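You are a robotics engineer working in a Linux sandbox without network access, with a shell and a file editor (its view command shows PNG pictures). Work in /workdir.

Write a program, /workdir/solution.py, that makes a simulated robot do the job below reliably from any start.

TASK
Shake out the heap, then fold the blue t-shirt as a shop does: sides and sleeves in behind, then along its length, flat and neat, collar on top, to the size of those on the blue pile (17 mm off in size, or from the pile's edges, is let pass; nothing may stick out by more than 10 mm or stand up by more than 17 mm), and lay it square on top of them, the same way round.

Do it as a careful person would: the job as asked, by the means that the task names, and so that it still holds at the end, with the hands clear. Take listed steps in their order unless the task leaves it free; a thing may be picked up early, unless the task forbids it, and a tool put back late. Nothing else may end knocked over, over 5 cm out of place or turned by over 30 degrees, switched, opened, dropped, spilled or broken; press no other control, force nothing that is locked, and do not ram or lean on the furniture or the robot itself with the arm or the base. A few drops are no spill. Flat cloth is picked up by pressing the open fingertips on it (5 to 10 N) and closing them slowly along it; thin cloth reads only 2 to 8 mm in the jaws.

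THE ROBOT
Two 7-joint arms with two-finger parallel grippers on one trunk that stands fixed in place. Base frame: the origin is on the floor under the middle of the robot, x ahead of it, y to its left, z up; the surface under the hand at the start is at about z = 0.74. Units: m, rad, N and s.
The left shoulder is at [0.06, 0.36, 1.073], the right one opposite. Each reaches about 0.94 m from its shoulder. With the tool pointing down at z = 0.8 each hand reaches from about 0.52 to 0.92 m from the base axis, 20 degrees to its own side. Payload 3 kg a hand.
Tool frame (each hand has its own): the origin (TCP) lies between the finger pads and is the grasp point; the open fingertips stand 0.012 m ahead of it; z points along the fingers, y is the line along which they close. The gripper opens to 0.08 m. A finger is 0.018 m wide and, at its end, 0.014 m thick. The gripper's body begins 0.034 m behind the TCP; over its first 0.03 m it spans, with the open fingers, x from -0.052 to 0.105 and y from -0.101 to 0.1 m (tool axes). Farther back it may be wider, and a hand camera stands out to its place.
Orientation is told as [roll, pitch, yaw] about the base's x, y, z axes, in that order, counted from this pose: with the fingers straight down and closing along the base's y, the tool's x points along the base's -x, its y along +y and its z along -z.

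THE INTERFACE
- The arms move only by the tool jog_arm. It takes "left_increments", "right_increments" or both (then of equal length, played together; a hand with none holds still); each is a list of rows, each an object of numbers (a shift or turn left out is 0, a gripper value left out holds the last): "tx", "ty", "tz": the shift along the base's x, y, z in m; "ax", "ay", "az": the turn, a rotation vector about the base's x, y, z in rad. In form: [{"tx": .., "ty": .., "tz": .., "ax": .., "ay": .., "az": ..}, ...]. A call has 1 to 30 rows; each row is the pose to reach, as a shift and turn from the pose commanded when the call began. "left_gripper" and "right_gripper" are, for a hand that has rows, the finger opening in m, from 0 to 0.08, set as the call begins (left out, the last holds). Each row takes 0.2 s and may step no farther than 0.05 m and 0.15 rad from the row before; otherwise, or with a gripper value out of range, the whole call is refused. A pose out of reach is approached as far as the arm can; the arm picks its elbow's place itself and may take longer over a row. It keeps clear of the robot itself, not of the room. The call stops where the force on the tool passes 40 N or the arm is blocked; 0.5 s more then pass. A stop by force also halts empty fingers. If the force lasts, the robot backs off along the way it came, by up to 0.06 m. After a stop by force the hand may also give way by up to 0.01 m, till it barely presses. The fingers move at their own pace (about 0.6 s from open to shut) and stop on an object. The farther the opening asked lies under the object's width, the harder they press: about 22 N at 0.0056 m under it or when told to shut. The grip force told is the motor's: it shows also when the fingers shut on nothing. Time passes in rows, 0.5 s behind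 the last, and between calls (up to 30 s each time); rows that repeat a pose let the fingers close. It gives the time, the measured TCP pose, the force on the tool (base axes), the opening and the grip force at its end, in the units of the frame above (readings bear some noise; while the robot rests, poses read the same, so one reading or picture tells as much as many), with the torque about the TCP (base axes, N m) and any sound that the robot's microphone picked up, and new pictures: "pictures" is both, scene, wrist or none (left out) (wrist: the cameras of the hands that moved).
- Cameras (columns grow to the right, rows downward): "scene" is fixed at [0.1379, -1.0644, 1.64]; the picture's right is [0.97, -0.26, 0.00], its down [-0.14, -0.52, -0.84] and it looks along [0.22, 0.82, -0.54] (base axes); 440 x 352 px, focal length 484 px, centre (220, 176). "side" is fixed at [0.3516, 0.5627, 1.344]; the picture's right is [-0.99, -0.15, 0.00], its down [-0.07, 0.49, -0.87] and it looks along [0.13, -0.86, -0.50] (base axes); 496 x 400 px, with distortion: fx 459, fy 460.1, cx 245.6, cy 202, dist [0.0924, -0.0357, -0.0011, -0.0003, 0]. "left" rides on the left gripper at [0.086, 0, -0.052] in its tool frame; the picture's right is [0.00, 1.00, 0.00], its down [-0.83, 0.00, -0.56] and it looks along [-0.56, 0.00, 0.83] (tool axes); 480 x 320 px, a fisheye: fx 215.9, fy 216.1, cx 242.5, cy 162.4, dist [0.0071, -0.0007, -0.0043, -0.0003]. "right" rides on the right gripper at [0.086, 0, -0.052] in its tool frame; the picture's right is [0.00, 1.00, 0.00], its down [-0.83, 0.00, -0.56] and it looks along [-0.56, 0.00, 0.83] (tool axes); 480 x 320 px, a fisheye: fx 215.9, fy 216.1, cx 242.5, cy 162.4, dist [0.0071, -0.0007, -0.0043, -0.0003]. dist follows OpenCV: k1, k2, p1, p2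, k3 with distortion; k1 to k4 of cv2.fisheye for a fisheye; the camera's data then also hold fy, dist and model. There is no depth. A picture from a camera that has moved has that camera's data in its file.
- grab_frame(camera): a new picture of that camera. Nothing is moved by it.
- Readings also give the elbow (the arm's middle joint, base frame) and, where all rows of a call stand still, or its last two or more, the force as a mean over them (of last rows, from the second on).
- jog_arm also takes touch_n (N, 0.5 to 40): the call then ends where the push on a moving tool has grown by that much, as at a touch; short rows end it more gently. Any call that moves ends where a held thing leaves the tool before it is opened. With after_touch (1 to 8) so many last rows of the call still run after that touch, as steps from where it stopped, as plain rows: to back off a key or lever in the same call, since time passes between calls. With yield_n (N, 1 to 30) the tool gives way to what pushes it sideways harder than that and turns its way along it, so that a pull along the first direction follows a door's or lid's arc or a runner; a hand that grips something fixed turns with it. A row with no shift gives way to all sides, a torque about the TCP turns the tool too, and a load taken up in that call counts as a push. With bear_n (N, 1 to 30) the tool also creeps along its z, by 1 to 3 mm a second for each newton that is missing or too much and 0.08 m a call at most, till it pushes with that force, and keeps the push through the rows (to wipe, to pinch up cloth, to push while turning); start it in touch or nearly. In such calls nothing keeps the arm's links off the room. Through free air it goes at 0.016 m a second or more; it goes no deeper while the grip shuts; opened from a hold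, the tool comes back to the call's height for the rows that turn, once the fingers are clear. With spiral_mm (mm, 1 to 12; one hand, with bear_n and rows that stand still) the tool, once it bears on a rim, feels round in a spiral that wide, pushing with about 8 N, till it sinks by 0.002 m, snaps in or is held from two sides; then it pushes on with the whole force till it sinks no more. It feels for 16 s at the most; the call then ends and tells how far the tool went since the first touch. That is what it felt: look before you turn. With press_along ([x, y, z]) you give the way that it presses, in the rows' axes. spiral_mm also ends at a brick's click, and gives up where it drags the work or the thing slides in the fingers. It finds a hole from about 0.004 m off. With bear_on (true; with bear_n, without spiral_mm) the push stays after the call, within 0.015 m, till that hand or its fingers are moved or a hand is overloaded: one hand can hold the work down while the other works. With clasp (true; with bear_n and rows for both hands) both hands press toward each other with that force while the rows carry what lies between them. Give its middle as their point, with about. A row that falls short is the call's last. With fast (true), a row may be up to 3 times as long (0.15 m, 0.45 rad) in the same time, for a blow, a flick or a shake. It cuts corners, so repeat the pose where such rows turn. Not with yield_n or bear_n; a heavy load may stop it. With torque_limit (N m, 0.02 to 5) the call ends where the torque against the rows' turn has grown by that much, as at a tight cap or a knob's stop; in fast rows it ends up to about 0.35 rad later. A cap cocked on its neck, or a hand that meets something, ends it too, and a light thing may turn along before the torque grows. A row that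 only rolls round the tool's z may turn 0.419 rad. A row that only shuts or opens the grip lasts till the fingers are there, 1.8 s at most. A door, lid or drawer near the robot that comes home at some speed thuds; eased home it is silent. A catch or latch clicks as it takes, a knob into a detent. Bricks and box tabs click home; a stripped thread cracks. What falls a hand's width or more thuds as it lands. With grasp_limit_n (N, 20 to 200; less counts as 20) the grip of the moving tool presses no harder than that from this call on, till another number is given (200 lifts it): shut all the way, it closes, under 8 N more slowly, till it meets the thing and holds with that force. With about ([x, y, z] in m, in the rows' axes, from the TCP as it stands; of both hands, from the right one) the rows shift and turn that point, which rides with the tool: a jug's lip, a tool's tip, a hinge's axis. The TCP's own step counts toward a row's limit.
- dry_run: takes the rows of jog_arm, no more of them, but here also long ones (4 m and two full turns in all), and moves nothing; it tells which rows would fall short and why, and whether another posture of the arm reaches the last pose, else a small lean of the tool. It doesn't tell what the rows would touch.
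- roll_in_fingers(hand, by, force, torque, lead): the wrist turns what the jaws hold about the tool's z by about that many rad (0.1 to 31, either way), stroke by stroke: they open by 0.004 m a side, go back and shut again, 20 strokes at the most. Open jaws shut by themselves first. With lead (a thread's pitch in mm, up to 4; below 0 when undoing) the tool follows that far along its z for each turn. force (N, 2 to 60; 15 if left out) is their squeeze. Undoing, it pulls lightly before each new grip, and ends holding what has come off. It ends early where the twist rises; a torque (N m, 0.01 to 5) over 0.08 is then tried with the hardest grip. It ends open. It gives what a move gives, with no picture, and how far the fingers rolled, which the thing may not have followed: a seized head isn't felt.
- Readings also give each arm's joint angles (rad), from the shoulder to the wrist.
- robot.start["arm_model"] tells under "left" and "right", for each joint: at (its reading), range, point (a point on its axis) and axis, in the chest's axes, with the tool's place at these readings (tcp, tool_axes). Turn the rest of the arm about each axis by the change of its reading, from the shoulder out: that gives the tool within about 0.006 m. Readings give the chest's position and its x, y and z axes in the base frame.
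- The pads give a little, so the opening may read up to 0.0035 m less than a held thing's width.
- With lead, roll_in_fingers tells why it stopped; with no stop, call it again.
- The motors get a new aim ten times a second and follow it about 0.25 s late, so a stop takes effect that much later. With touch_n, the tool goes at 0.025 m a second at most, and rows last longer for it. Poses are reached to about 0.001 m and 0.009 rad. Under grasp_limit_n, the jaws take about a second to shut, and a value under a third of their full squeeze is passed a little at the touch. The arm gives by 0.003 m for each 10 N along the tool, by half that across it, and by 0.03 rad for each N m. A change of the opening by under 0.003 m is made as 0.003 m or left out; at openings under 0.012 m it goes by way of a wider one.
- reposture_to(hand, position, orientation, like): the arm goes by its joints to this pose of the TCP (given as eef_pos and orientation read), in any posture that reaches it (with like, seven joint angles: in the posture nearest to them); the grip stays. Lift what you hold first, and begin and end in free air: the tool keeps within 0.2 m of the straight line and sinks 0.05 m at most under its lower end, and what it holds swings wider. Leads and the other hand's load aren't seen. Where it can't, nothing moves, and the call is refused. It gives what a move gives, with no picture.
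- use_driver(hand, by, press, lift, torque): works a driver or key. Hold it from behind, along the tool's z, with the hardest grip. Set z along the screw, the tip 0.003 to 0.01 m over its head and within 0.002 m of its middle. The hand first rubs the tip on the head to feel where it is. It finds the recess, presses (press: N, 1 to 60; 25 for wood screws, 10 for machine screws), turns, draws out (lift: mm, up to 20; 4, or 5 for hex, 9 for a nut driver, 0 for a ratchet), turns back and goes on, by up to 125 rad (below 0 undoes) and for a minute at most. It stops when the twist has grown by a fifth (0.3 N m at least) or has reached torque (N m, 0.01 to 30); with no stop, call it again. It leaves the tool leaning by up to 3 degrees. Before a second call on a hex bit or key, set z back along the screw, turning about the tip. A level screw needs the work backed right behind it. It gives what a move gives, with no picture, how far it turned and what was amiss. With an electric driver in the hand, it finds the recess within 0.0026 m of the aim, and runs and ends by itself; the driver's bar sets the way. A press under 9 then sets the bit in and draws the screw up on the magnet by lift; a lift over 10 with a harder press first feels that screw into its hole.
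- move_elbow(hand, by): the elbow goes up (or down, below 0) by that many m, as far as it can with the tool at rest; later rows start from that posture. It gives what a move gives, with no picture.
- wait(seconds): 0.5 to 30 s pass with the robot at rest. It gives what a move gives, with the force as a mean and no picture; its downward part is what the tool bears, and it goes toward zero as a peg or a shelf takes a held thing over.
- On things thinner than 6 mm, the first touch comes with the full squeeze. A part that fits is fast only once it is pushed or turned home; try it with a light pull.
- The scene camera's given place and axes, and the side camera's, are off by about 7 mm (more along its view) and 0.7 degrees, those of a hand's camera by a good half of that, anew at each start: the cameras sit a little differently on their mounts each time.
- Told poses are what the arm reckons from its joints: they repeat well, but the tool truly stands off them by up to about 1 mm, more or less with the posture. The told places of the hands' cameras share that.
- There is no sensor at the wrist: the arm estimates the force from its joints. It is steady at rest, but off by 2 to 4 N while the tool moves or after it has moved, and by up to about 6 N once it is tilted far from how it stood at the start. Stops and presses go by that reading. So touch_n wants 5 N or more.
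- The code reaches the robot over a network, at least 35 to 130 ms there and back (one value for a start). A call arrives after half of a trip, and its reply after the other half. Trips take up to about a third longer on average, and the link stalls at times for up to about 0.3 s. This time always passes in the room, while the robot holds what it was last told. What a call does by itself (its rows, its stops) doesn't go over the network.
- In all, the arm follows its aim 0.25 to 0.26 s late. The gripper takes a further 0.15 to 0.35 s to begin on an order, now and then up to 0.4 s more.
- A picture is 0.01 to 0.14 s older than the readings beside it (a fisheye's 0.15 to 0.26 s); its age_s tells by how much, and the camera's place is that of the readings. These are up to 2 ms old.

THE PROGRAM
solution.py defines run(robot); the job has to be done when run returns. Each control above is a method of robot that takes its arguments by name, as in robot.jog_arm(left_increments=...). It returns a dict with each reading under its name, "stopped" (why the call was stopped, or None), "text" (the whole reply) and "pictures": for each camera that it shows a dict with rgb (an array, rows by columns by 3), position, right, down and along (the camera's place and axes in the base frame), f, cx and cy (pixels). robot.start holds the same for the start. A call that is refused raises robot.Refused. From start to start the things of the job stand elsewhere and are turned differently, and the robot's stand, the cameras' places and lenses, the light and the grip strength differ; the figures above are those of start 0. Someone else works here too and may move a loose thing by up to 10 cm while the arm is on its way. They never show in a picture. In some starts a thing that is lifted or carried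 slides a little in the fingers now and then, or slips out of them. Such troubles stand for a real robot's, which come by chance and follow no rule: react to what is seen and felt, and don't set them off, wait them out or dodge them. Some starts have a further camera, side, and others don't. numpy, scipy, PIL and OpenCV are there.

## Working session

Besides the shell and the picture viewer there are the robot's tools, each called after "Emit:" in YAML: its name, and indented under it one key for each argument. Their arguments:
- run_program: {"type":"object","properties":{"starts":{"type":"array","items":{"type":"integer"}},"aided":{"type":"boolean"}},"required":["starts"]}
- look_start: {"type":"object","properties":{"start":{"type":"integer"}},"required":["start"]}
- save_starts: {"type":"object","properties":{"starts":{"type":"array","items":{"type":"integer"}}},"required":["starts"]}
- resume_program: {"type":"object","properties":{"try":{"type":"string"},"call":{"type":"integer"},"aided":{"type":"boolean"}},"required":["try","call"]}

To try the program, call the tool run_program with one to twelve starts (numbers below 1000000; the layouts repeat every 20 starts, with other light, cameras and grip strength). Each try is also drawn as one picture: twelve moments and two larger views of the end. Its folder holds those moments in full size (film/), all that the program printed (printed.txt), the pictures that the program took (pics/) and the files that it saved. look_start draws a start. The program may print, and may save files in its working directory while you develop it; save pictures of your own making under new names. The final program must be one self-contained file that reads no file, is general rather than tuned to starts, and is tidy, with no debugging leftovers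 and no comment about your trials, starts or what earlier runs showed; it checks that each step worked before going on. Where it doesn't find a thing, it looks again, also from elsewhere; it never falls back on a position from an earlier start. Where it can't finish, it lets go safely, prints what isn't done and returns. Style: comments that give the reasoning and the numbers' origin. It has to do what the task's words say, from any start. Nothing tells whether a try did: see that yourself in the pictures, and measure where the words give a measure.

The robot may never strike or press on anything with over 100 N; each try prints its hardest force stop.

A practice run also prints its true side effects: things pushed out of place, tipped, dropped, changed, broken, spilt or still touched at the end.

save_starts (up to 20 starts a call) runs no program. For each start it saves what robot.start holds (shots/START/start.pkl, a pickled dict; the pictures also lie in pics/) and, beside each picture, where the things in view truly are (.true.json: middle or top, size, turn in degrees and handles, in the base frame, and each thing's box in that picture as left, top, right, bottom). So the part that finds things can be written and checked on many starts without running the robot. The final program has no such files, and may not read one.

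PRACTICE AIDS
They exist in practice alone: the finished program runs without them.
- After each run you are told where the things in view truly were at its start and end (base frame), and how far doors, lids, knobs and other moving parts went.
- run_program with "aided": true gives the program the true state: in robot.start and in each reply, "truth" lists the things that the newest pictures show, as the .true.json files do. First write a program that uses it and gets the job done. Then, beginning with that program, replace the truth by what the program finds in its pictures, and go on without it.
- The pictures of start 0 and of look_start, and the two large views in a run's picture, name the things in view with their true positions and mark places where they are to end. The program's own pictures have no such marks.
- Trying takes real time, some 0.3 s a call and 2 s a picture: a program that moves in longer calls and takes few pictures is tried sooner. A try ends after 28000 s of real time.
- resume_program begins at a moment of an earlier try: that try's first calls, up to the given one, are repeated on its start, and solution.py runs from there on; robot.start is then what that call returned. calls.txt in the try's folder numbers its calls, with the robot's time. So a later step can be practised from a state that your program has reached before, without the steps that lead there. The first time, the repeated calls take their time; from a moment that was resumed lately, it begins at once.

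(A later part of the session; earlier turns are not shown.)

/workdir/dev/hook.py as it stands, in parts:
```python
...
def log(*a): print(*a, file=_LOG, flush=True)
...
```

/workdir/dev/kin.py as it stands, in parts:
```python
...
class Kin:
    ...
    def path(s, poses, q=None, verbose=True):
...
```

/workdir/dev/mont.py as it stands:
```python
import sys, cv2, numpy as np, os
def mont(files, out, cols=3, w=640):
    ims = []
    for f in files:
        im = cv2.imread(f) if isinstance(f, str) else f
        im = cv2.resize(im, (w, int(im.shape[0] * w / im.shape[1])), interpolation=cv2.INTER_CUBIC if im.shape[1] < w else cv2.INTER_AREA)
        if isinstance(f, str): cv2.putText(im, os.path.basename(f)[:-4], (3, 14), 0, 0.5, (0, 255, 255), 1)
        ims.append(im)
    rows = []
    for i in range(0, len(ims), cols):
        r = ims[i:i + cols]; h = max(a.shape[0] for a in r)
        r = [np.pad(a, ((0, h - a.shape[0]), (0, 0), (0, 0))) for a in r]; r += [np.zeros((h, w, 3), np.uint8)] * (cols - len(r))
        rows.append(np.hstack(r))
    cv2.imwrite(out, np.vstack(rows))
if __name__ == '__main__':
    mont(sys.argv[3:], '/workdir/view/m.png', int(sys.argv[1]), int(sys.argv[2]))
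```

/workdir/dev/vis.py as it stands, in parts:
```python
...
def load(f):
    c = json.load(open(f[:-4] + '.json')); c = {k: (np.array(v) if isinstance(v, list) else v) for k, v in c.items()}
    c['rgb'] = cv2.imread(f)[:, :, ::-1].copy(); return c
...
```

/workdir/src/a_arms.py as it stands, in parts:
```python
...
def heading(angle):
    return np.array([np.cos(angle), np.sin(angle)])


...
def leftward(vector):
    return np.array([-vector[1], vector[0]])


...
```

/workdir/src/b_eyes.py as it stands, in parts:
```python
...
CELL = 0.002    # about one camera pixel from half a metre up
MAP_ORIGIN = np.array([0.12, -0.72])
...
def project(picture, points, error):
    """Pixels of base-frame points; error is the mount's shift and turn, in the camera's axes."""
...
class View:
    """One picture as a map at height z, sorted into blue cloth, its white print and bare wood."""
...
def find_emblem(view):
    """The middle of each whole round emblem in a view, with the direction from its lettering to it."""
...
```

Emit:
run_program:
  starts: [0,3,4,5,7,10,13,14,15,16,18,19]
  aided: true

```text
start 0: the program ran to its end; ended at 31 s after 50 calls; force stops 0; side effects: none; picture: runs/019_start0/film.png
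truly, at the start (base frame, m): blue t-shirt middle [0.42, -0.087, 0.774], its own corners (two of the hem, then the upper outer ends) [[0.409, -0.12, 0.741], [0.398, -0.063, 0.742], [0.411, 0.026, 0.741], [0.463, -0.14, 0.741]], the middle of its top edge [0.415, -0.062, 0.797], 18% lying open; folded blue t-shirt middle [0.438, -0.314, 0.771], turned -75.0 degrees; icing bottle middle [0.548, -0.59, 0.791], turned -90.0 degrees; icing bottle middle [0.468, -0.59, 0.791], turned -90.0 degrees; folded blue t-shirt middle [0.448, -0.302, 0.75], turned -77.0 degrees; icing bottle middle [0.388, -0.59, 0.791], turned -90.0 degrees; grass nozzle middle [0.498, -0.66, 0.756], turned -90.0 degrees; star nozzle middle [0.438, -0.66, 0.759], turned -90.0 degrees; washing basket middle [0.773, -0.37, 0.777], turned -90.0 degrees; round nozzle middle [0.378, -0.66, 0.758], turned -90.0 degrees
truly, at the end (base frame, m): blue t-shirt middle [0.42, -0.087, 0.774], its own corners (two of the hem, then the upper outer ends) [[0.409, -0.12, 0.741], [0.398, -0.063, 0.742], [0.411, 0.026, 0.741], [0.463, -0.14, 0.741]], the middle of its top edge [0.415, -0.062, 0.797], 18% lying open; icing bottle middle [0.468, -0.59, 0.791], turned -90.0 degrees; small dropper bottle middle [0.348, 0.411, 0.773], turned -65.0 degrees; small dropper bottle middle [0.308, 0.369, 0.773], turned -115.0 degrees; icing bottle middle [0.388, -0.59, 0.791], turned -90.0 degrees; icing bottle middle [0.548, -0.59, 0.791], turned -90.0 degrees; folded blue t-shirt middle [0.438, -0.314, 0.771], turned -75.0 degrees; small dropper bottle middle [0.308, 0.453, 0.773], turned -90.0 degrees; small dropper bottle middle [0.348, 0.495, 0.773], turned -115.0 degrees; colour holder middle [0.418, 0.495, 0.753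], turned -90.0 degrees; star nozzle middle [0.438, -0.66, 0.759], turned -90.0 degrees; folded blue t-shirt middle [0.448, -0.302, 0.75], turned -77.0 degrees; grass nozzle middle [0.498, -0.66, 0.756], turned -90.0 degrees; round nozzle middle [0.378, -0.66, 0.758], turned -90.0 degrees; striped tea towel middle [0.607, 0.504, 0.767], its own corners [[0.62, 0.646, 0.766], [0.542, 0.504, 0.745], [0.688, 0.402, 0.747], [0.677, 0.488, 0.745]], 20% lying open; towel tray middle [0.593, 0.495, 0.752], turned -90.0 degrees
truly, parts that move: light switch rocker turns from -7 (shut) to 7 (open) degrees: 7 at the start, 7 to 7 on the way, 7 at the end

start 3: the program ran to its end; ended at 35 s after 50 calls; force stops 0; side effects: none; picture: runs/019_start3/film.png
truly, at the start (base frame, m): blue t-shirt middle [0.512, -0.063, 0.774], its own corners (two of the hem, then the upper outer ends) [[0.523, -0.029, 0.741], [0.534, -0.087, 0.742], [0.521, -0.175, 0.741], [0.469, -0.01, 0.741]], the middle of its top edge [0.517, -0.087, 0.797], 18% lying open; folded blue t-shirt middle [0.572, -0.302, 0.771], turned -102.0 degrees; folded blue t-shirt middle [0.581, -0.304, 0.75], turned -104.0 degrees; icing bottle middle [0.568, -0.59, 0.791], turned -90.0 degrees; icing bottle middle [0.648, -0.59, 0.791], turned -90.0 degrees; icing bottle middle [0.488, -0.59, 0.791], turned -90.0 degrees; washing basket middle [0.859, -0.371, 0.777], turned -92.0 degrees; small dropper bottle middle [0.408, 0.369, 0.773], turned -115.0 degrees; small dropper bottle middle [0.448, 0.411, 0.773], turned -65.0 degrees
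truly, at the end (base frame, m): blue t-shirt middle [0.512, -0.063, 0.774], its own corners (two of the hem, then the upper outer ends) [[0.523, -0.029, 0.741], [0.534, -0.087, 0.742], [0.521, -0.175, 0.741], [0.469, -0.01, 0.741]], the middle of its top edge [0.517, -0.087, 0.797], 18% lying open; small dropper bottle middle [0.408, 0.369, 0.773], turned -115.0 degrees; small dropper bottle middle [0.448, 0.411, 0.773], turned -65.0 degrees; icing bottle middle [0.488, -0.59, 0.791], turned -90.0 degrees; small dropper bottle middle [0.408, 0.453, 0.773], turned -90.0 degrees; icing bottle middle [0.568, -0.59, 0.791], turned -90.0 degrees; small dropper bottle middle [0.448, 0.495, 0.773], turned -115.0 degrees; colour holder middle [0.518, 0.495, 0.753], turned -90.0 degrees; small dropper bottle middle [0.408, 0.537, 0.773], turned -65.0 degrees; round nozzle middle [0.478, -0.66, 0.758], turned -90.0 degrees; icing bottle middle [0.648, -0.59, 0.791], turned -90.0 degrees; folded blue t-shirt middle [0.572, -0.302, 0.771], turned -102.0 degrees; star nozzle middle [0.538, -0.66, 0.759], turned -90.0 degrees; small dropper bottle middle [0.448, 0.579, 0.773], turned -90.0 degrees; grass nozzle middle [0.598, -0.66, 0.756], turned -90.0 degrees; folded blue t-shirt middle [0.581, -0.304, 0.75], turned -104.0 degrees

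start 4: the program ran to its end; ended at 31 s after 50 calls; force stops 0; side effects: none; picture: runs/019_start4/film.png
truly, at the start (base frame, m): blue t-shirt middle [0.412, -0.063, 0.774], its own corners (two of the hem, then the upper outer ends) [[0.423, -0.029, 0.741], [0.434, -0.087, 0.742], [0.421, -0.175, 0.741], [0.369, -0.01, 0.741]], the middle of its top edge [0.417, -0.087, 0.797], 18% lying open; folded blue t-shirt middle [0.457, -0.334, 0.771], turned -58.0 degrees; folded blue t-shirt middle [0.462, -0.329, 0.75], turned -60.0 degrees; icing bottle middle [0.548, -0.59, 0.791], turned -90.0 degrees; icing bottle middle [0.468, -0.59, 0.791], turned -90.0 degrees; washing basket middle [0.768, -0.348, 0.777], turned -87.0 degrees; icing bottle middle [0.388, -0.59, 0.791], turned -90.0 degrees; grass nozzle middle [0.498, -0.66, 0.756], turned -90.0 degrees; star nozzle middle [0.438, -0.66, 0.759], turned -90.0 degrees; small dropper bottle middle [0.308, 0.369, 0.773], turned -115.0 degrees; small dropper bottle middle [0.348, 0.411, 0.773], turned -65.0 degrees; round nozzle middle [0.378, -0.66, 0.758], turned -90.0 degrees
truly, at the end (base frame, m): blue t-shirt middle [0.412, -0.063, 0.774], its own corners (two of the hem, then the upper outer ends) [[0.423, -0.029, 0.741], [0.434, -0.087, 0.742], [0.421, -0.175, 0.741], [0.369, -0.01, 0.741]], the middle of its top edge [0.417, -0.087, 0.797], 18% lying open; small dropper bottle middle [0.348, 0.411, 0.773], turned -65.0 degrees; icing bottle middle [0.468, -0.59, 0.791], turned -90.0 degrees; small dropper bottle middle [0.308, 0.369, 0.773], turned -115.0 degrees; icing bottle middle [0.388, -0.59, 0.791], turned -90.0 degrees; icing bottle middle [0.548, -0.59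, 0.791], turned -90.0 degrees; folded blue t-shirt middle [0.457, -0.334, 0.771], turned -58.0 degrees; small dropper bottle middle [0.308, 0.453, 0.773], turned -90.0 degrees; small dropper bottle middle [0.348, 0.495, 0.773], turned -115.0 degrees; colour holder middle [0.418, 0.495, 0.753], turned -90.0 degrees; folded blue t-shirt middle [0.462, -0.329, 0.75], turned -60.0 degrees; star nozzle middle [0.438, -0.66, 0.759], turned -90.0 degrees; grass nozzle middle [0.498, -0.66, 0.756], turned -90.0 degrees; round nozzle middle [0.378, -0.66, 0.758], turned -90.0 degrees; striped tea towel middle [0.607, 0.504, 0.767], its own corners [[0.62, 0.646, 0.766], [0.542, 0.504, 0.745], [0.688, 0.402, 0.747], [0.677, 0.488, 0.745]], 20% lying open; towel tray middle [0.593, 0.495, 0.752], turned -90.0 degrees
truly, parts that move: light switch rocker turns from -7 (shut) to 7 (open) degrees: 7 at the start, 7 to 7 on the way, 7 at the end

start 5: the program ran to its end; ended at 32 s after 50 calls; force stops 0; side effects: none; picture: runs/019_start5/film.png
truly, at the start (base frame, m): blue t-shirt middle [0.418, -0.068, 0.776], its own corners (two of the hem, then the upper outer ends) [[0.353, -0.067, 0.742], [0.413, -0.062, 0.741], [0.455, -0.163, 0.741], [0.365, 0.008, 0.746]], the middle of its top edge [0.506, -0.069, 0.75], 19% lying open; folded blue t-shirt middle [0.421, -0.369, 0.771], turned -80.0 degrees; folded blue t-shirt middle [0.432, -0.357, 0.75], turned -83.0 degrees; washing basket middle [0.757, -0.34, 0.777], turned -84.0 degrees; icing bottle middle [0.548, -0.59, 0.791], turned -90.0 degrees; icing bottle middle [0.468, -0.59, 0.791], turned -90.0 degrees
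truly, at the end (base frame, m): blue t-shirt middle [0.418, -0.068, 0.776], its own corners (two of the hem, then the upper outer ends) [[0.353, -0.067, 0.742], [0.413, -0.062, 0.741], [0.455, -0.163, 0.741], [0.365, 0.008, 0.746]], the middle of its top edge [0.506, -0.069, 0.75], 19% lying open; icing bottle middle [0.468, -0.59, 0.791], turned -90.0 degrees; small dropper bottle middle [0.348, 0.411, 0.773], turned -65.0 degrees; small dropper bottle middle [0.308, 0.369, 0.773], turned -115.0 degrees; icing bottle middle [0.388, -0.59, 0.791], turned -90.0 degrees; folded blue t-shirt middle [0.421, -0.369, 0.771], turned -80.0 degrees; icing bottle middle [0.548, -0.59, 0.791], turned -90.0 degrees; small dropper bottle middle [0.308, 0.453, 0.773], turned -90.0 degrees; folded blue t-shirt middle [0.432, -0.357, 0.75], turned -83.0 degrees; small dropper bottle middle [0.348, 0.495, 0.773], turned -115.0 degrees; colour holder middle [0.418, 0.495, 0.753], turned -90.0 degrees; star nozzle middle [0.438, -0.66, 0.759], turned -90.0 degrees; grass nozzle middle [0.498, -0.66, 0.756], turned -90.0 degrees; round nozzle middle [0.378, -0.66, 0.758], turned -90.0 degrees; striped tea towel middle [0.607, 0.504, 0.767], its own corners [[0.62, 0.646, 0.766], [0.542, 0.504, 0.745], [0.688, 0.402, 0.747], [0.677, 0.488, 0.745]], 20% lying open; towel tray middle [0.593, 0.495, 0.752], turned -90.0 degrees

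start 7: the program ran to its end; ended at 33 s after 50 calls; force stops 0; side effects: none; picture: runs/019_start7/film.png
truly, at the start (base frame, m): blue t-shirt middle [0.42, -0.187, 0.774], its own corners (two of the hem, then the upper outer ends) [[0.409, -0.22, 0.741], [0.398, -0.163, 0.742], [0.411, -0.074, 0.741], [0.463, -0.24, 0.741]], the middle of its top edge [0.415, -0.162, 0.797], 18% lying open; folded blue t-shirt middle [0.486, -0.447, 0.771], turned -96.0 degrees; folded blue t-shirt middle [0.496, -0.45, 0.75], turned -98.0 degrees; icing bottle middle [0.388, -0.69, 0.791], turned -90.0 degrees; icing bottle middle [0.468, -0.69, 0.791], turned -90.0 degrees; icing bottle middle [0.548, -0.69, 0.791], turned -90.0 degrees; round nozzle middle [0.378, -0.76, 0.758], turned -90.0 degrees; star nozzle middle [0.438, -0.76, 0.759], turned -90.0 degrees
truly, at the end (base frame, m): blue t-shirt middle [0.42, -0.187, 0.774], its own corners (two of the hem, then the upper outer ends) [[0.409, -0.22, 0.741], [0.398, -0.163, 0.742], [0.411, -0.074, 0.741], [0.463, -0.24, 0.741]], the middle of its top edge [0.415, -0.162, 0.797], 18% lying open; small dropper bottle middle [0.348, 0.311, 0.773], turned -65.0 degrees; folded blue t-shirt middle [0.486, -0.447, 0.771], turned -96.0 degrees; small dropper bottle middle [0.348, 0.395, 0.773], turned -115.0 degrees; colour holder middle [0.418, 0.395, 0.753], turned -90.0 degrees; small dropper bottle middle [0.308, 0.269, 0.773], turned -115.0 degrees; small dropper bottle middle [0.308, 0.353, 0.773], turned -90.0 degrees; folded blue t-shirt middle [0.496, -0.45, 0.75], turned -98.0 degrees; striped tea towel middle [0.607, 0.404, 0.767], its own corners [[0.62, 0.546, 0.766], [0.542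, 0.404, 0.745], [0.688, 0.302, 0.747], [0.677, 0.388, 0.745]], 20% lying open; small dropper bottle middle [0.308, 0.437, 0.773], turned -65.0 degrees; small dropper bottle middle [0.348, 0.479, 0.773], turned -90.0 degrees; towel tray middle [0.593, 0.395, 0.752], turned -90.0 degrees; icing bottle middle [0.468, -0.69, 0.791], turned -90.0 degrees; icing bottle middle [0.388, -0.69, 0.791], turned -90.0 degrees; icing bottle middle [0.548, -0.69, 0.791], turned -90.0 degrees; small dropper bottle middle [0.308, 0.521, 0.773], turned -115.0 degrees

start 10: the program ran to its end; ended at 35 s after 50 calls; force stops 0; side effects: none; picture: runs/019_start10/film.png
truly, at the start (base frame, m): blue t-shirt middle [0.52, -0.087, 0.774], its own corners (two of the hem, then the upper outer ends) [[0.509, -0.121, 0.741], [0.498, -0.063, 0.742], [0.511, 0.025, 0.741], [0.563, -0.14, 0.741]], the middle of its top edge [0.515, -0.063, 0.797], 18% lying open; folded blue t-shirt middle [0.559, -0.343, 0.771], turned -105.0 degrees; folded blue t-shirt middle [0.568, -0.343, 0.75], turned -107.0 degrees; icing bottle middle [0.568, -0.59, 0.791], turned -90.0 degrees; icing bottle middle [0.648, -0.59, 0.791], turned -90.0 degrees; icing bottle middle [0.488, -0.59, 0.791], turned -90.0 degrees; washing basket middle [0.866, -0.363, 0.777], turned -91.0 degrees; grass nozzle middle [0.598, -0.66, 0.756], turned -90.0 degrees; star nozzle middle [0.538, -0.66, 0.759], turned -90.0 degrees; small dropper bottle middle [0.408, 0.369, 0.773], turned -115.0 degrees; round nozzle middle [0.478, -0.66, 0.758], turned -90.0 degrees
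truly, at the end (base frame, m): blue t-shirt middle [0.52, -0.087, 0.774], its own corners (two of the hem, then the upper outer ends) [[0.509, -0.121, 0.741], [0.498, -0.063, 0.742], [0.511, 0.025, 0.741], [0.563, -0.14, 0.741]], the middle of its top edge [0.515, -0.063, 0.797], 18% lying open; small dropper bottle middle [0.408, 0.369, 0.773], turned -115.0 degrees; small dropper bottle middle [0.448, 0.411, 0.773], turned -65.0 degrees; icing bottle middle [0.488, -0.59, 0.791], turned -90.0 degrees; small dropper bottle middle [0.408, 0.453, 0.773], turned -90.0 degrees; icing bottle middle [0.568, -0.59, 0.791], turned -90.0 degrees; small dropper bottle middle [0.448, 0.495, 0.773], turned -115.0 degrees; folded blue t-shirt middle [0.559, -0.343, 0.771], turned -105.0 degrees; colour holder middle [0.518, 0.495, 0.753], turned -90.0 degrees; small dropper bottle middle [0.408, 0.537, 0.773], turned -65.0 degrees; round nozzle middle [0.478, -0.66, 0.758], turned -90.0 degrees; icing bottle middle [0.648, -0.59, 0.791], turned -90.0 degrees; folded blue t-shirt middle [0.568, -0.343, 0.75], turned -107.0 degrees; star nozzle middle [0.538, -0.66, 0.759], turned -90.0 degrees; small dropper bottle middle [0.448, 0.579, 0.773], turned -90.0 degrees; grass nozzle middle [0.598, -0.66, 0.756], turned -90.0 degrees

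start 13: the program ran to its end; ended at 36 s after 50 calls; force stops 0; side effects: none; picture: runs/019_start13/film.png
truly, at the start (base frame, m): blue t-shirt middle [0.47, -0.187, 0.774], its own corners (two of the hem, then the upper outer ends) [[0.459, -0.22, 0.741], [0.448, -0.163, 0.742], [0.461, -0.074, 0.741], [0.513, -0.24, 0.741]], the middle of its top edge [0.465, -0.162, 0.797], 18% lying open; folded blue t-shirt middle [0.494, -0.414, 0.771], turned -96.0 degrees; folded blue t-shirt middle [0.504, -0.417, 0.75], turned -99.0 degrees; icing bottle middle [0.438, -0.69, 0.791], turned -90.0 degrees; icing bottle middle [0.518, -0.69, 0.791], turned -90.0 degrees; icing bottle middle [0.598, -0.69, 0.791], turned -90.0 degrees
truly, at the end (base frame, m): blue t-shirt middle [0.47, -0.187, 0.774], its own corners (two of the hem, then the upper outer ends) [[0.459, -0.22, 0.741], [0.448, -0.163, 0.742], [0.461, -0.074, 0.741], [0.513, -0.24, 0.741]], the middle of its top edge [0.465, -0.162, 0.797], 18% lying open; small dropper bottle middle [0.398, 0.311, 0.773], turned -65.0 degrees; small dropper bottle middle [0.358, 0.269, 0.773], turned -115.0 degrees; small dropper bottle middle [0.358, 0.353, 0.773], turned -90.0 degrees; small dropper bottle middle [0.398, 0.395, 0.773], turned -115.0 degrees; colour holder middle [0.468, 0.395, 0.753], turned -90.0 degrees; folded blue t-shirt middle [0.494, -0.414, 0.771], turned -96.0 degrees; small dropper bottle middle [0.358, 0.437, 0.773], turned -65.0 degrees; small dropper bottle middle [0.398, 0.479, 0.773], turned -90.0 degrees; folded blue t-shirt middle [0.504, -0.417, 0.75], turned -99.0 degrees; icing bottle middle [0.438, -0.69, 0.791], turned -90.0 degrees; striped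 tea towel middle [0.657, 0.404, 0.767], its own corners [[0.67, 0.546, 0.766], [0.592, 0.404, 0.745], [0.738, 0.302, 0.747], [0.727, 0.388, 0.745]], 20% lying open; small dropper bottle middle [0.358, 0.521, 0.773], turned -115.0 degrees; icing bottle middle [0.518, -0.69, 0.791], turned -90.0 degrees; towel tray middle [0.643, 0.395, 0.752], turned -90.0 degrees; icing bottle middle [0.598, -0.69, 0.791], turned -90.0 degrees

start 14: the program ran to its end; ended at 34 s after 50 calls; force stops 0; side effects: none; picture: runs/019_start14/film.png
truly, at the start (base frame, m): blue t-shirt middle [0.414, -0.082, 0.776], its own corners (two of the hem, then the upper outer ends) [[0.479, -0.082, 0.742], [0.419, -0.088, 0.741], [0.377, 0.013, 0.741], [0.467, -0.158, 0.746]], the middle of its top edge [0.326, -0.081, 0.75], 19% lying open; icing bottle middle [0.548, -0.59, 0.791], turned -90.0 degrees; icing bottle middle [0.468, -0.59, 0.791], turned -90.0 degrees; folded blue t-shirt middle [0.397, -0.323, 0.771], turned -88.0 degrees; icing bottle middle [0.388, -0.59, 0.791], turned -90.0 degrees; folded blue t-shirt middle [0.407, -0.319, 0.75], turned -91.0 degrees; washing basket middle [0.729, -0.345, 0.777], turned -79.0 degrees; grass nozzle middle [0.498, -0.66, 0.756], turned -90.0 degrees; star nozzle middle [0.438, -0.66, 0.759], turned -90.0 degrees; round nozzle middle [0.378, -0.66, 0.758], turned -90.0 degrees
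truly, at the end (base frame, m): blue t-shirt middle [0.414, -0.082, 0.776], its own corners (two of the hem, then the upper outer ends) [[0.479, -0.082, 0.742], [0.419, -0.088, 0.741], [0.377, 0.013, 0.741], [0.467, -0.158, 0.746]], the middle of its top edge [0.326, -0.081, 0.75], 19% lying open; icing bottle middle [0.468, -0.59, 0.791], turned -90.0 degrees; small dropper bottle middle [0.348, 0.411, 0.773], turned -65.0 degrees; small dropper bottle middle [0.308, 0.369, 0.773], turned -115.0 degrees; icing bottle middle [0.388, -0.59, 0.791], turned -90.0 degrees; icing bottle middle [0.548, -0.59, 0.791], turned -90.0 degrees; folded blue t-shirt middle [0.397, -0.323, 0.771], turned -88.0 degrees; small dropper bottle middle [0.308, 0.453, 0.773], turned -90.0 degrees; small dropper bottle middle [0.348, 0.495, 0.773], turned -115.0 degrees; colour holder middle [0.418, 0.495, 0.753], turned -90.0 degrees; star nozzle middle [0.438, -0.66, 0.759], turned -90.0 degrees; folded blue t-shirt middle [0.407, -0.319, 0.75], turned -91.0 degrees; grass nozzle middle [0.498, -0.66, 0.756], turned -90.0 degrees; round nozzle middle [0.378, -0.66, 0.758], turned -90.0 degrees; striped tea towel middle [0.607, 0.504, 0.767], its own corners [[0.62, 0.646, 0.766], [0.542, 0.504, 0.745], [0.688, 0.402, 0.747], [0.677, 0.488, 0.745]], 20% lying open; towel tray middle [0.593, 0.495, 0.752], turned -90.0 degrees

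start 15: the program ran to its end; ended at 31 s after 50 calls; force stops 0; side effects: none; picture: runs/019_start15/film.png
truly, at the start (base frame, m): blue t-shirt middle [0.412, -0.063, 0.774], its own corners (two of the hem, then the upper outer ends) [[0.423, -0.029, 0.741], [0.434, -0.087, 0.742], [0.421, -0.175, 0.741], [0.369, -0.01, 0.741]], the middle of its top edge [0.417, -0.087, 0.797], 18% lying open; folded blue t-shirt middle [0.416, -0.359, 0.771], turned -99.0 degrees; folded blue t-shirt middle [0.426, -0.362, 0.75], turned -102.0 degrees; washing basket middle [0.729, -0.342, 0.777], turned -106.0 degrees; icing bottle middle [0.548, -0.59, 0.791], turned -90.0 degrees; icing bottle middle [0.468, -0.59, 0.791], turned -90.0 degrees; icing bottle middle [0.388, -0.59, 0.791], turned -90.0 degrees; grass nozzle middle [0.498, -0.66, 0.756], turned -90.0 degrees; star nozzle middle [0.438, -0.66, 0.759], turned -90.0 degrees; round nozzle middle [0.378, -0.66, 0.758], turned -90.0 degrees; small dropper bottle middle [0.348, 0.411, 0.773], turned -65.0 degrees; small dropper bottle middle [0.308, 0.369, 0.773], turned -115.0 degrees; striped tea towel middle [0.607, 0.504, 0.767], its own corners [[0.62, 0.646, 0.766], [0.542, 0.504, 0.745], [0.688, 0.402, 0.747], [0.677, 0.488, 0.745]], 20% lying open; towel tray middle [0.593, 0.495, 0.752], turned -90.0 degrees
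truly, at the end (base frame, m): blue t-shirt middle [0.412, -0.063, 0.774], its own corners (two of the hem, then the upper outer ends) [[0.423, -0.029, 0.741], [0.434, -0.087, 0.742], [0.421, -0.175, 0.741], [0.369, -0.01, 0.741]], the middle of its top edge [0.417, -0.087, 0.797], 18% lying open; small dropper bottle middle [0.348, 0.411, 0.773], turned -65.0 degrees; icing bottle middle [0.468, -0.59, 0.791], turned -90.0 degrees; small dropper bottle middle [0.308, 0.369, 0.773], turned -115.0 degrees; icing bottle middle [0.388, -0.59, 0.791], turned -90.0 degrees; folded blue t-shirt middle [0.416, -0.359, 0.771], turned -99.0 degrees; icing bottle middle [0.548, -0.59, 0.791], turned -90.0 degrees; small dropper bottle middle [0.308, 0.453, 0.773], turned -90.0 degrees; folded blue t-shirt middle [0.426, -0.362, 0.75], turned -102.0 degrees; small dropper bottle middle [0.348, 0.495, 0.773], turned -115.0 degrees; colour holder middle [0.418, 0.495, 0.753], turned -90.0 degrees; star nozzle middle [0.438, -0.66, 0.759], turned -90.0 degrees; grass nozzle middle [0.498, -0.66, 0.756], turned -90.0 degrees; round nozzle middle [0.378, -0.66, 0.758], turned -90.0 degrees; striped tea towel middle [0.607, 0.504, 0.767], its own corners [[0.62, 0.646, 0.766], [0.542, 0.504, 0.745], [0.688, 0.402, 0.747], [0.677, 0.488, 0.745]], 20% lying open; towel tray middle [0.593, 0.495, 0.752], turned -90.0 degrees

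start 16: the program ran to its end; ended at 36 s after 50 calls; force stops 0; side effects: none; picture: runs/019_start16/film.png
truly, at the start (base frame, m): blue t-shirt middle [0.42, -0.087, 0.774], its own corners (two of the hem, then the upper outer ends) [[0.409, -0.12, 0.741], [0.398, -0.063, 0.742], [0.411, 0.026, 0.741], [0.463, -0.14, 0.741]], the middle of its top edge [0.415, -0.062, 0.797], 18% lying open; folded blue t-shirt middle [0.449, -0.333, 0.771], turned -72.0 degrees; folded blue t-shirt middle [0.458, -0.323, 0.75], turned -74.0 degrees; icing bottle middle [0.548, -0.59, 0.791], turned -90.0 degrees; icing bottle middle [0.468, -0.59, 0.791], turned -90.0 degrees; icing bottle middle [0.388, -0.59, 0.791], turned -90.0 degrees; grass nozzle middle [0.498, -0.66, 0.756], turned -90.0 degrees; washing basket middle [0.748, -0.315, 0.777], turned -101.0 degrees; star nozzle middle [0.438, -0.66, 0.759], turned -90.0 degrees; round nozzle middle [0.378, -0.66, 0.758], turned -90.0 degrees; small dropper bottle middle [0.308, 0.369, 0.773], turned -115.0 degrees; small dropper bottle middle [0.348, 0.411, 0.773], turned -65.0 degrees; striped tea towel middle [0.607, 0.504, 0.767], its own corners [[0.62, 0.646, 0.766], [0.542, 0.504, 0.745], [0.688, 0.402, 0.747], [0.677, 0.488, 0.745]], 20% lying open; towel tray middle [0.593, 0.495, 0.752], turned -90.0 degrees; colour holder middle [0.418, 0.495, 0.753], turned -90.0 degrees; small dropper bottle middle [0.308, 0.453, 0.773], turned -90.0 degrees
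truly, at the end (base frame, m): blue t-shirt middle [0.42, -0.087, 0.774], its own corners (two of the hem, then the upper outer ends) [[0.409, -0.12, 0.741], [0.398, -0.063, 0.742], [0.411, 0.026, 0.741], [0.463, -0.14, 0.741]], the middle of its top edge [0.415, -0.062, 0.797], 18% lying open; icing bottle middle [0.468, -0.59, 0.791], turned -90.0 degrees; small dropper bottle middle [0.348, 0.411, 0.773], turned -65.0 degrees; small dropper bottle middle [0.308, 0.369, 0.773], turned -115.0 degrees; icing bottle middle [0.388, -0.59, 0.791], turned -90.0 degrees; icing bottle middle [0.548, -0.59, 0.791], turned -90.0 degrees; folded blue t-shirt middle [0.449, -0.333, 0.771], turned -72.0 degrees; small dropper bottle middle [0.308, 0.453, 0.773], turned -90.0 degrees; small dropper bottle middle [0.348, 0.495, 0.773], turned -115.0 degrees; colour holder middle [0.418, 0.495, 0.753], turned -90.0 degrees; folded blue t-shirt middle [0.458, -0.323, 0.75], turned -74.0 degrees; star nozzle middle [0.438, -0.66, 0.759], turned -90.0 degrees; grass nozzle middle [0.498, -0.66, 0.756], turned -90.0 degrees; round nozzle middle [0.378, -0.66, 0.758], turned -90.0 degrees; striped tea towel middle [0.607, 0.504, 0.767], its own corners [[0.62, 0.646, 0.766], [0.542, 0.504, 0.745], [0.688, 0.402, 0.747], [0.677, 0.488, 0.745]], 20% lying open; towel tray middle [0.593, 0.495, 0.752], turned -90.0 degrees

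start 18: the program ran to its end; ended at 34 s after 50 calls; force stops 0; side effects: none; picture: runs/019_start18/film.png
truly, at the start (base frame, m): blue t-shirt middle [0.412, -0.063, 0.774], its own corners (two of the hem, then the upper outer ends) [[0.423, -0.029, 0.741], [0.434, -0.087, 0.742], [0.421, -0.175, 0.741], [0.369, -0.01, 0.741]], the middle of its top edge [0.417, -0.087, 0.797], 18% lying open; folded blue t-shirt middle [0.418, -0.337, 0.771], turned -78.0 degrees; folded blue t-shirt middle [0.429, -0.324, 0.75], turned -81.0 degrees; icing bottle middle [0.468, -0.59, 0.791], turned -90.0 degrees; icing bottle middle [0.388, -0.59, 0.791], turned -90.0 degrees; icing bottle middle [0.548, -0.59, 0.791], turned -90.0 degrees; washing basket middle [0.727, -0.36, 0.777], turned -93.0 degrees; star nozzle middle [0.438, -0.66, 0.759], turned -90.0 degrees; grass nozzle middle [0.498, -0.66, 0.756], turned -90.0 degrees; round nozzle middle [0.378, -0.66, 0.758], turned -90.0 degrees
truly, at the end (base frame, m): blue t-shirt middle [0.412, -0.063, 0.774], its own corners (two of the hem, then the upper outer ends) [[0.423, -0.029, 0.741], [0.434, -0.087, 0.742], [0.421, -0.175, 0.741], [0.369, -0.01, 0.741]], the middle of its top edge [0.417, -0.087, 0.797], 18% lying open; icing bottle middle [0.468, -0.59, 0.791], turned -90.0 degrees; small dropper bottle middle [0.348, 0.411, 0.773], turned -65.0 degrees; small dropper bottle middle [0.308, 0.369, 0.773], turned -115.0 degrees; icing bottle middle [0.388, -0.59, 0.791], turned -90.0 degrees; icing bottle middle [0.548, -0.59, 0.791], turned -90.0 degrees; folded blue t-shirt middle [0.418, -0.337, 0.771], turned -78.0 degrees; small dropper bottle middle [0.308, 0.453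, 0.773], turned -90.0 degrees; small dropper bottle middle [0.348, 0.495, 0.773], turned -115.0 degrees; colour holder middle [0.418, 0.495, 0.753], turned -90.0 degrees; folded blue t-shirt middle [0.429, -0.324, 0.75], turned -81.0 degrees; star nozzle middle [0.438, -0.66, 0.759], turned -90.0 degrees; grass nozzle middle [0.498, -0.66, 0.756], turned -90.0 degrees; round nozzle middle [0.378, -0.66, 0.758], turned -90.0 degrees; striped tea towel middle [0.607, 0.504, 0.767], its own corners [[0.62, 0.646, 0.766], [0.542, 0.504, 0.745], [0.688, 0.402, 0.747], [0.677, 0.488, 0.745]], 20% lying open; towel tray middle [0.593, 0.495, 0.752], turned -90.0 degrees

start 19: the program ran to its end; ended at 35 s after 50 calls; force stops 0; side effects: none; picture: runs/019_start19/film.png
truly, at the start (base frame, m): blue t-shirt middle [0.42, -0.187, 0.774], its own corners (two of the hem, then the upper outer ends) [[0.409, -0.22, 0.741], [0.398, -0.163, 0.742], [0.411, -0.074, 0.741], [0.463, -0.24, 0.741]], the middle of its top edge [0.415, -0.162, 0.797], 18% lying open; folded blue t-shirt middle [0.458, -0.409, 0.771], turned -104.0 degrees; folded blue t-shirt middle [0.467, -0.409, 0.75], turned -107.0 degrees; icing bottle middle [0.388, -0.69, 0.791], turned -90.0 degrees; icing bottle middle [0.468, -0.69, 0.791], turned -90.0 degrees; icing bottle middle [0.548, -0.69, 0.791], turned -90.0 degrees; washing basket middle [0.744, -0.462, 0.777], turned -94.0 degrees; star nozzle middle [0.438, -0.76, 0.759], turned -90.0 degrees; round nozzle middle [0.378, -0.76, 0.758], turned -90.0 degrees
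truly, at the end (base frame, m): blue t-shirt middle [0.42, -0.187, 0.774], its own corners (two of the hem, then the upper outer ends) [[0.409, -0.22, 0.741], [0.398, -0.163, 0.742], [0.411, -0.074, 0.741], [0.463, -0.24, 0.741]], the middle of its top edge [0.415, -0.162, 0.797], 18% lying open; small dropper bottle middle [0.348, 0.311, 0.773], turned -65.0 degrees; small dropper bottle middle [0.348, 0.395, 0.773], turned -115.0 degrees; colour holder middle [0.418, 0.395, 0.753], turned -90.0 degrees; folded blue t-shirt middle [0.458, -0.409, 0.771], turned -104.0 degrees; small dropper bottle middle [0.308, 0.269, 0.773], turned -115.0 degrees; small dropper bottle middle [0.308, 0.353, 0.773], turned -90.0 degrees; folded blue t-shirt middle [0.467, -0.409, 0.75], turned -107.0 degrees; striped tea towel middle [0.607, 0.404, 0.767], its own corners [[0.62, 0.546, 0.766], [0.542, 0.404, 0.745], [0.688, 0.302, 0.747], [0.677, 0.388, 0.745]], 20% lying open; small dropper bottle middle [0.308, 0.437, 0.773], turned -65.0 degrees; small dropper bottle middle [0.348, 0.479, 0.773], turned -90.0 degrees; towel tray middle [0.593, 0.395, 0.752], turned -90.0 degrees; icing bottle middle [0.468, -0.69, 0.791], turned -90.0 degrees; icing bottle middle [0.388, -0.69, 0.791], turned -90.0 degrees; icing bottle middle [0.548, -0.69, 0.791], turned -90.0 degrees; small dropper bottle middle [0.308, 0.521, 0.773], turned -115.0 degrees
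```

```bash
cd /workdir; grep -h -E 'SETBACK|TEXT|STOP|REFUSED' runs/019_*/log.txt | cut -c1-250 | sort | uniq -c | sort -rn | head; grep -E 'EMBLEM|DRY' runs/019_start14/log.txt | cut -c1-200; grep -E '^\[' runs/019_start14/log.txt | tail -2; ls runs/019_start14/pics/*.png | wc -l; for s in runs/019_*; do echo $s $(grep -c 'EMBLEM \[\]' $s/log.txt); done; python3 dev/mont.py 5 380 $(ls runs/019_start3/pics/*.png | grep -v 000_)
```

```text
EMBLEM [(array([ 0.36216676, -0.32708983]), array([0.93895011, 0.34405331]))]
EMBLEM [(array([ 0.35598952, -0.32192876]), array([0.93482832, 0.35510001]))]
EMBLEM [(array([ 0.36151111, -0.32571005]), array([0.97187606, 0.23549292]))]
EMBLEM [(array([ 0.36169834, -0.32667848]), array([0.98481484, 0.17360799]))]
EMBLEM [(array([ 0.36896701, -0.32287507]), array([0.95055666, 0.31055117]))]
EMBLEM [(array([ 0.36989972, -0.31940056]), array([0.94173649, 0.33635159]))]
EMBLEM [(array([ 0.36642713, -0.31555167]), array([0.94984258, 0.31272842]))]
EMBLEM [(array([ 0.35935818, -0.32786602]), array([0.96828636, 0.24984301]))]
EMBLEM [(array([ 0.35719376, -0.31723051]), array([0.90220084, 0.43131617]))]
EMBLEM [(array([ 0.35970344, -0.31348161]), array([0.99804189, 0.06254913]))]
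EMBLEM [(array([ 0.3651222 , -0.31905717]), array([0.89892458, 0.43810342]))]
DRY 0.28 0.2 0 0.153 right hand would fall short: row 5 (row 5: joint 4 at its end (1 is at the shoulder); short by 0.043 m and 0.0 rad; another posture of the arm reaches the last pose)
DRY 0.28 0.2 -0.15 0.18 every row is in reach
DRY 0.28 0.2 -0.3 0.21 every row is in reach
DRY 0.28 0.4 0 0.169 every row is in reach
DRY 0.28 0.4 -0.15 0.195 every row is in reach
DRY 0.28 0.4 -0.3 0.225 every row is in reach
DRY 0.3 0.2 0 0.171 every row is in reach
DRY 0.3 0.2 -0.15 0.199 every row is in reach
DRY 0.3 0.2 -0.3 0.229 every row is in reach
DRY 0.3 0.4 0 0.186 every row is in reach
DRY 0.3 0.4 -0.15 0.213 every row is in reach
DRY 0.3 0.4 -0.3 0.243 every row is in reach
DRY 0.33 0.2 0 0.199 every row is in reach
DRY 0.33 0.2 -0.15 0.227 every row is in reach
DRY 0.33 0.2 -0.3 0.258 every row is in reach
DRY 0.33 0.4 0 0.213 every row is in reach
DRY 0.33 0.4 -0.15 0.241 every row is in reach
DRY 0.33 0.4 -0.3 0.271 every row is in reach
[31]   t=31.5 real=77 L[0.429, 0.23, 1.046, -0.541, 0.031, -0.002] w=0.0801 F=[-0.7, 2.3, -1.9] 
[32]   t=32.5 real=79 L[0.45, 0.3, 1.05, -0.0, -0.004, 0.003] w=0.0801 F=[-2.3, -1.7, -1.0] 
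19
runs/019_start0 0
runs/019_start10 0
runs/019_start13 0
runs/019_start14 0
runs/019_start15 0
runs/019_start16 0
runs/019_start18 0
runs/019_start19 0
runs/019_start3 0
runs/019_start4 0
runs/019_start5 0
runs/019_start7 0
```

View /workdir/view/m.png

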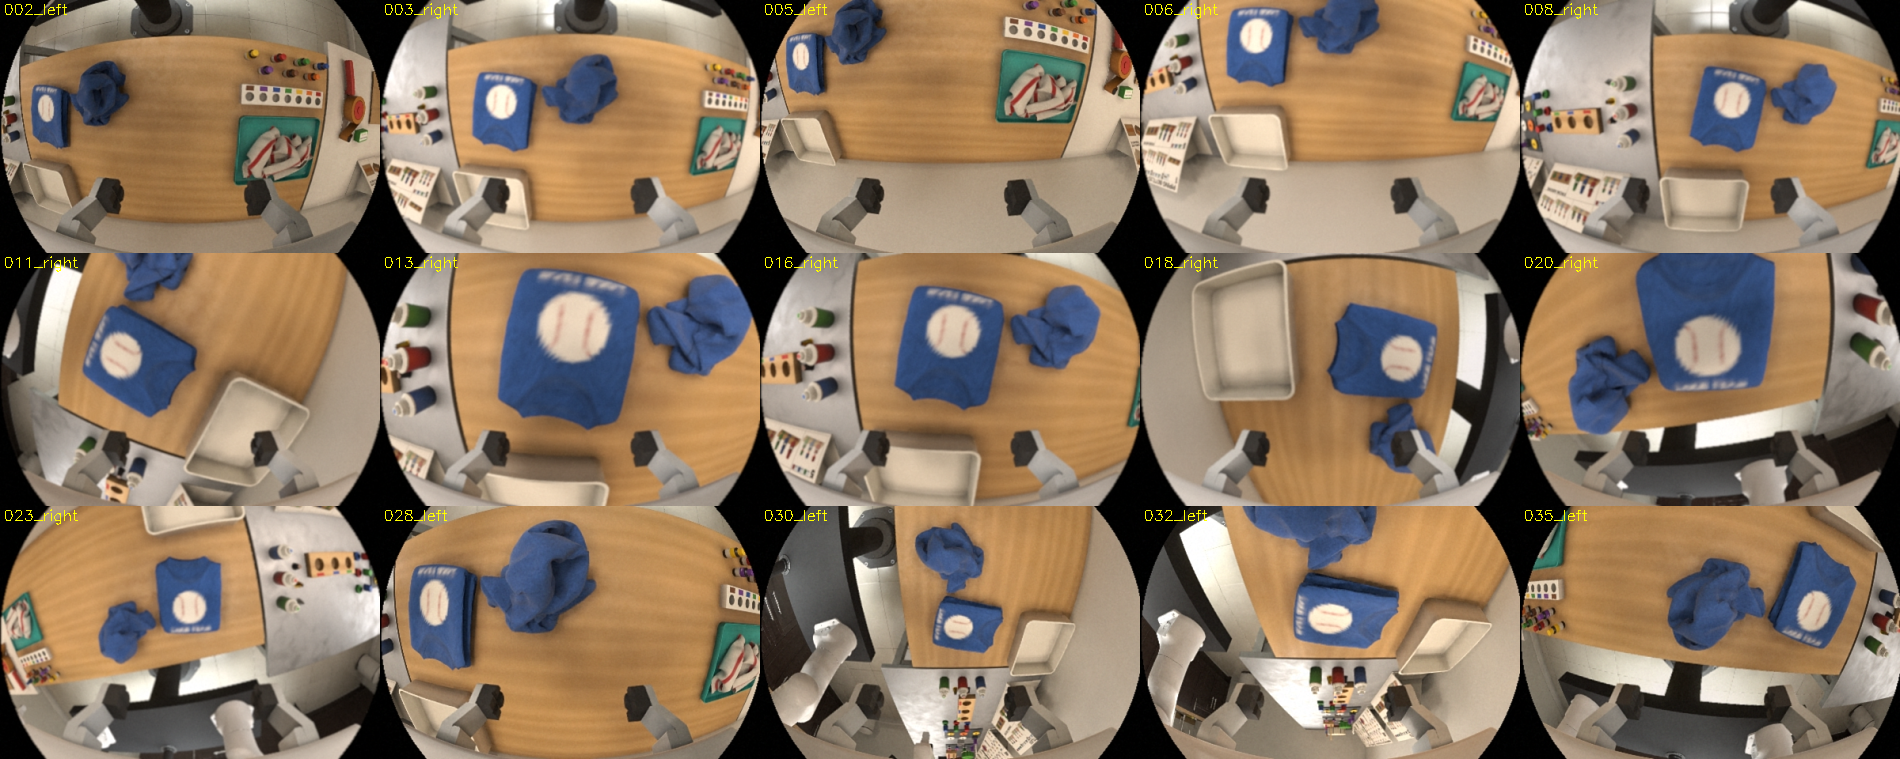

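```bash
cd /workdir; cat src/a_arms.py src/b_eyes.py > /tmp/core.py; cat > dev/t_cal.py <<'E'
import sys,glob,json,os,pickle; sys.path[:0]=['/tmp','/workdir/dev']
from core import *; from vis import load
def truth(d,name):
    T={}
    for l in open(d+'/log.txt'):
        if 'TRUTH' in l:
            o=json.loads(l.split('TRUTH')[1])
            if o['name']==name and (name=='blue t-shirt' or o['centre'][2]>0.765): T=o
    return T
def calibrate(sights,B0):
    def res(x):
        r=[(project(p,x[:3],x[3:9] if h=='left' else x[9:])-px)/0.4 for h,p,px in sights]
        return np.r_[np.concatenate(r), x[3:]/np.tile([0.0025]*3+[0.0045]*3,2)]
    f=least_squares(res,np.r_[B0,np.zeros(12)],x_scale=0.003)
    return f.x, np.abs(f.fun[:-12]).max()*0.4
out={}
for d in sorted(glob.glob('runs/019_*')):
    F=[f for f in sorted(glob.glob(d+'/pics/*.png')) if '000_' not in f][4:]
    S=[]
    for f in F:
        p=load(f); h='left' if 'left' in f else 'right'
        m=find_emblem(View(p,np.zeros(6),0.782))[0][0]
        S.append((h,p,project(p,np.r_[m,0.782],np.zeros(6))))
    t=truth(d,'folded blue t-shirt'); V=heading(np.radians(t['yaw']+90))
    line=d[-8:]
    for sel in (range(11),[0,2,4,5,7,8,9,10],[0,2,5,6,7,9,10]):
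        x,r=calibrate([S[i] for i in sel],np.r_[m,0.782]); e=x[:2]-t['centre'][:2]
        line+=' | v %.1f u %.1f z %.1f res %.2f'%(e@V*1e3,e@leftward(V)*1e3,x[2]*1e3,r)
        if len(sel)==11: out[d]=x
    print(line)
pickle.dump(out,open('/tmp/cal.pkl','wb'))
E
python3 dev/t_cal.py
```

```text
9_start0 | v -33.2 u 1.8 z 774.0 res 0.65 | v -33.5 u 1.9 z 773.3 res 0.53 | v -32.8 u 1.8 z 774.4 res 0.70
_start10 | v -33.7 u 0.6 z 774.6 res 0.68 | v -33.8 u 0.8 z 774.6 res 0.75 | v -33.9 u 0.7 z 774.1 res 0.68
_start13 | v -31.6 u 1.6 z 777.7 res 0.48 | v -31.6 u 1.6 z 777.5 res 0.48 | v -31.6 u 1.6 z 777.4 res 0.47
_start14 | v -33.2 u 2.1 z 777.3 res 0.78 | v -33.2 u 2.3 z 777.3 res 0.90 | v -33.5 u 2.4 z 777.1 res 0.71
_start15 | v -32.2 u 2.3 z 777.2 res 1.24 | v -32.0 u 2.3 z 777.4 res 1.20 | v -32.1 u 2.2 z 777.1 res 1.25
_start16 | v -33.3 u 2.3 z 775.1 res 0.45 | v -33.3 u 2.4 z 775.0 res 0.47 | v -33.4 u 2.5 z 774.8 res 0.38
_start18 | v -31.9 u 3.1 z 777.7 res 0.43 | v -32.1 u 3.2 z 777.4 res 0.42 | v -32.1 u 3.3 z 777.4 res 0.27
_start19 | v -33.4 u 2.2 z 777.2 res 0.84 | v -33.5 u 2.2 z 777.2 res 0.72 | v -34.0 u 1.8 z 775.9 res 0.86
9_start3 | v -33.2 u 0.7 z 776.2 res 0.48 | v -33.5 u 0.8 z 775.6 res 0.43 | v -33.3 u 0.8 z 776.0 res 0.45
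9_start4 | v -33.5 u 1.7 z 774.9 res 0.53 | v -33.6 u 1.7 z 774.7 res 0.53 | v -33.1 u 1.4 z 775.7 res 0.54
9_start5 | v -33.1 u 1.5 z 776.8 res 0.80 | v -32.9 u 1.6 z 776.9 res 0.53 | v -33.1 u 1.5 z 776.5 res 0.47
9_start7 | v -33.2 u 1.5 z 774.6 res 0.72 | v -33.0 u 1.4 z 774.5 res 0.65 | v -32.3 u 1.7 z 775.6 res 0.60
```

```bash
cd /workdir; cat > dev/dv.py <<'E'
import sys,glob,json,os,pickle; sys.path[:0]=['/tmp','/workdir/dev']
from core import *; from vis import load; from mont import mont
def truth(d,name):
    T={}
    for l in open(d+'/log.txt'):
        if 'TRUTH' in l:
            o=json.loads(l.split('TRUTH')[1])
            if o['name']==name and (name=='blue t-shirt' or o['centre'][2]>0.765): T=o
    return T
class Pic:
    def __init__(s,colour,xr,yr,k=2):
        s.xr,s.yr,s.k=xr,yr,k
        i0,j0=np.round((np.array([xr[0],yr[0]])-MAP_ORIGIN)/CELL).astype(int); i1,j1=np.round((np.array([xr[1],yr[1]])-MAP_ORIGIN)/CELL).astype(int)
        i0=max(i0,0); j0=max(j0,0); i1=min(i1,colour.shape[0]-1); j1=min(j1,colour.shape[1]-1)
        s.top=MAP_ORIGIN+CELL*np.array([i1,j1])
        im=np.clip(colour[i0:i1+1,j0:j1+1][::-1,::-1,::-1],0,255).astype(np.uint8)
        s.im=cv2.resize(im,None,fx=k,fy=k,interpolation=cv2.INTER_CUBIC)
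    def px(s,P): return (((s.top-np.atleast_2d(P)[:,:2])/CELL+0.5)*s.k-0.5)[:,::-1]
    def poly(s,P,c,closed=True): cv2.polylines(s.im,[np.round(s.px(P)*16).astype(np.int32)],closed,c,1,cv2.LINE_AA,4); return s
    def dot(s,P,c,r=3):
        for p in s.px(P): cv2.circle(s.im,tuple(np.round(p).astype(int)),r,c,-1)
        return s
    def mask(s,m,c):
        for q in cv2.findContours(m.astype(np.uint8),cv2.RETR_LIST,cv2.CHAIN_APPROX_NONE)[0]: s.poly(MAP_ORIGIN+CELL*q[:,0,::-1],c)
        return s
    def text(s,t,y=12): cv2.putText(s.im,t,(2,y),0,0.45,(0,255,255),1); return s
def box(t):
    V=heading(np.radians(t['yaw']+90)); U=leftward(V); c=np.array(t['centre'][:2])
    return [c+a*U*t['size'][0]/2+b*V*t['size'][1]/2 for a,b in ((1,1),(1,-1),(-1,-1),(-1,1))]
E
cat > dev/t_pile.py <<'E'
from dv import *
cal=pickle.load(open('/tmp/cal.pkl','rb')); ims=[]
for d in sorted(glob.glob('runs/019_*')):
    F=[f for f in sorted(glob.glob(d+'/pics/*.png')) if '000_' not in f][4:]
    x=cal[d]; v=View(load(F[3]),x[9:],0.776); t=truth(d,'folded blue t-shirt'); c=t['centre']
    ims.append(Pic(v.colour,(c[0]-.16,c[0]+.16),(c[1]-.16,c[1]+.16),3).poly(box(t),(0,255,0)).mask(v.cloth,(0,0,255)).mask(v.white,(255,0,255)).text(d[-7:]).im)
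mont(ims,'view/m.png',4,483)
E
python3 dev/t_pile.py
```

```text
(no output)
```

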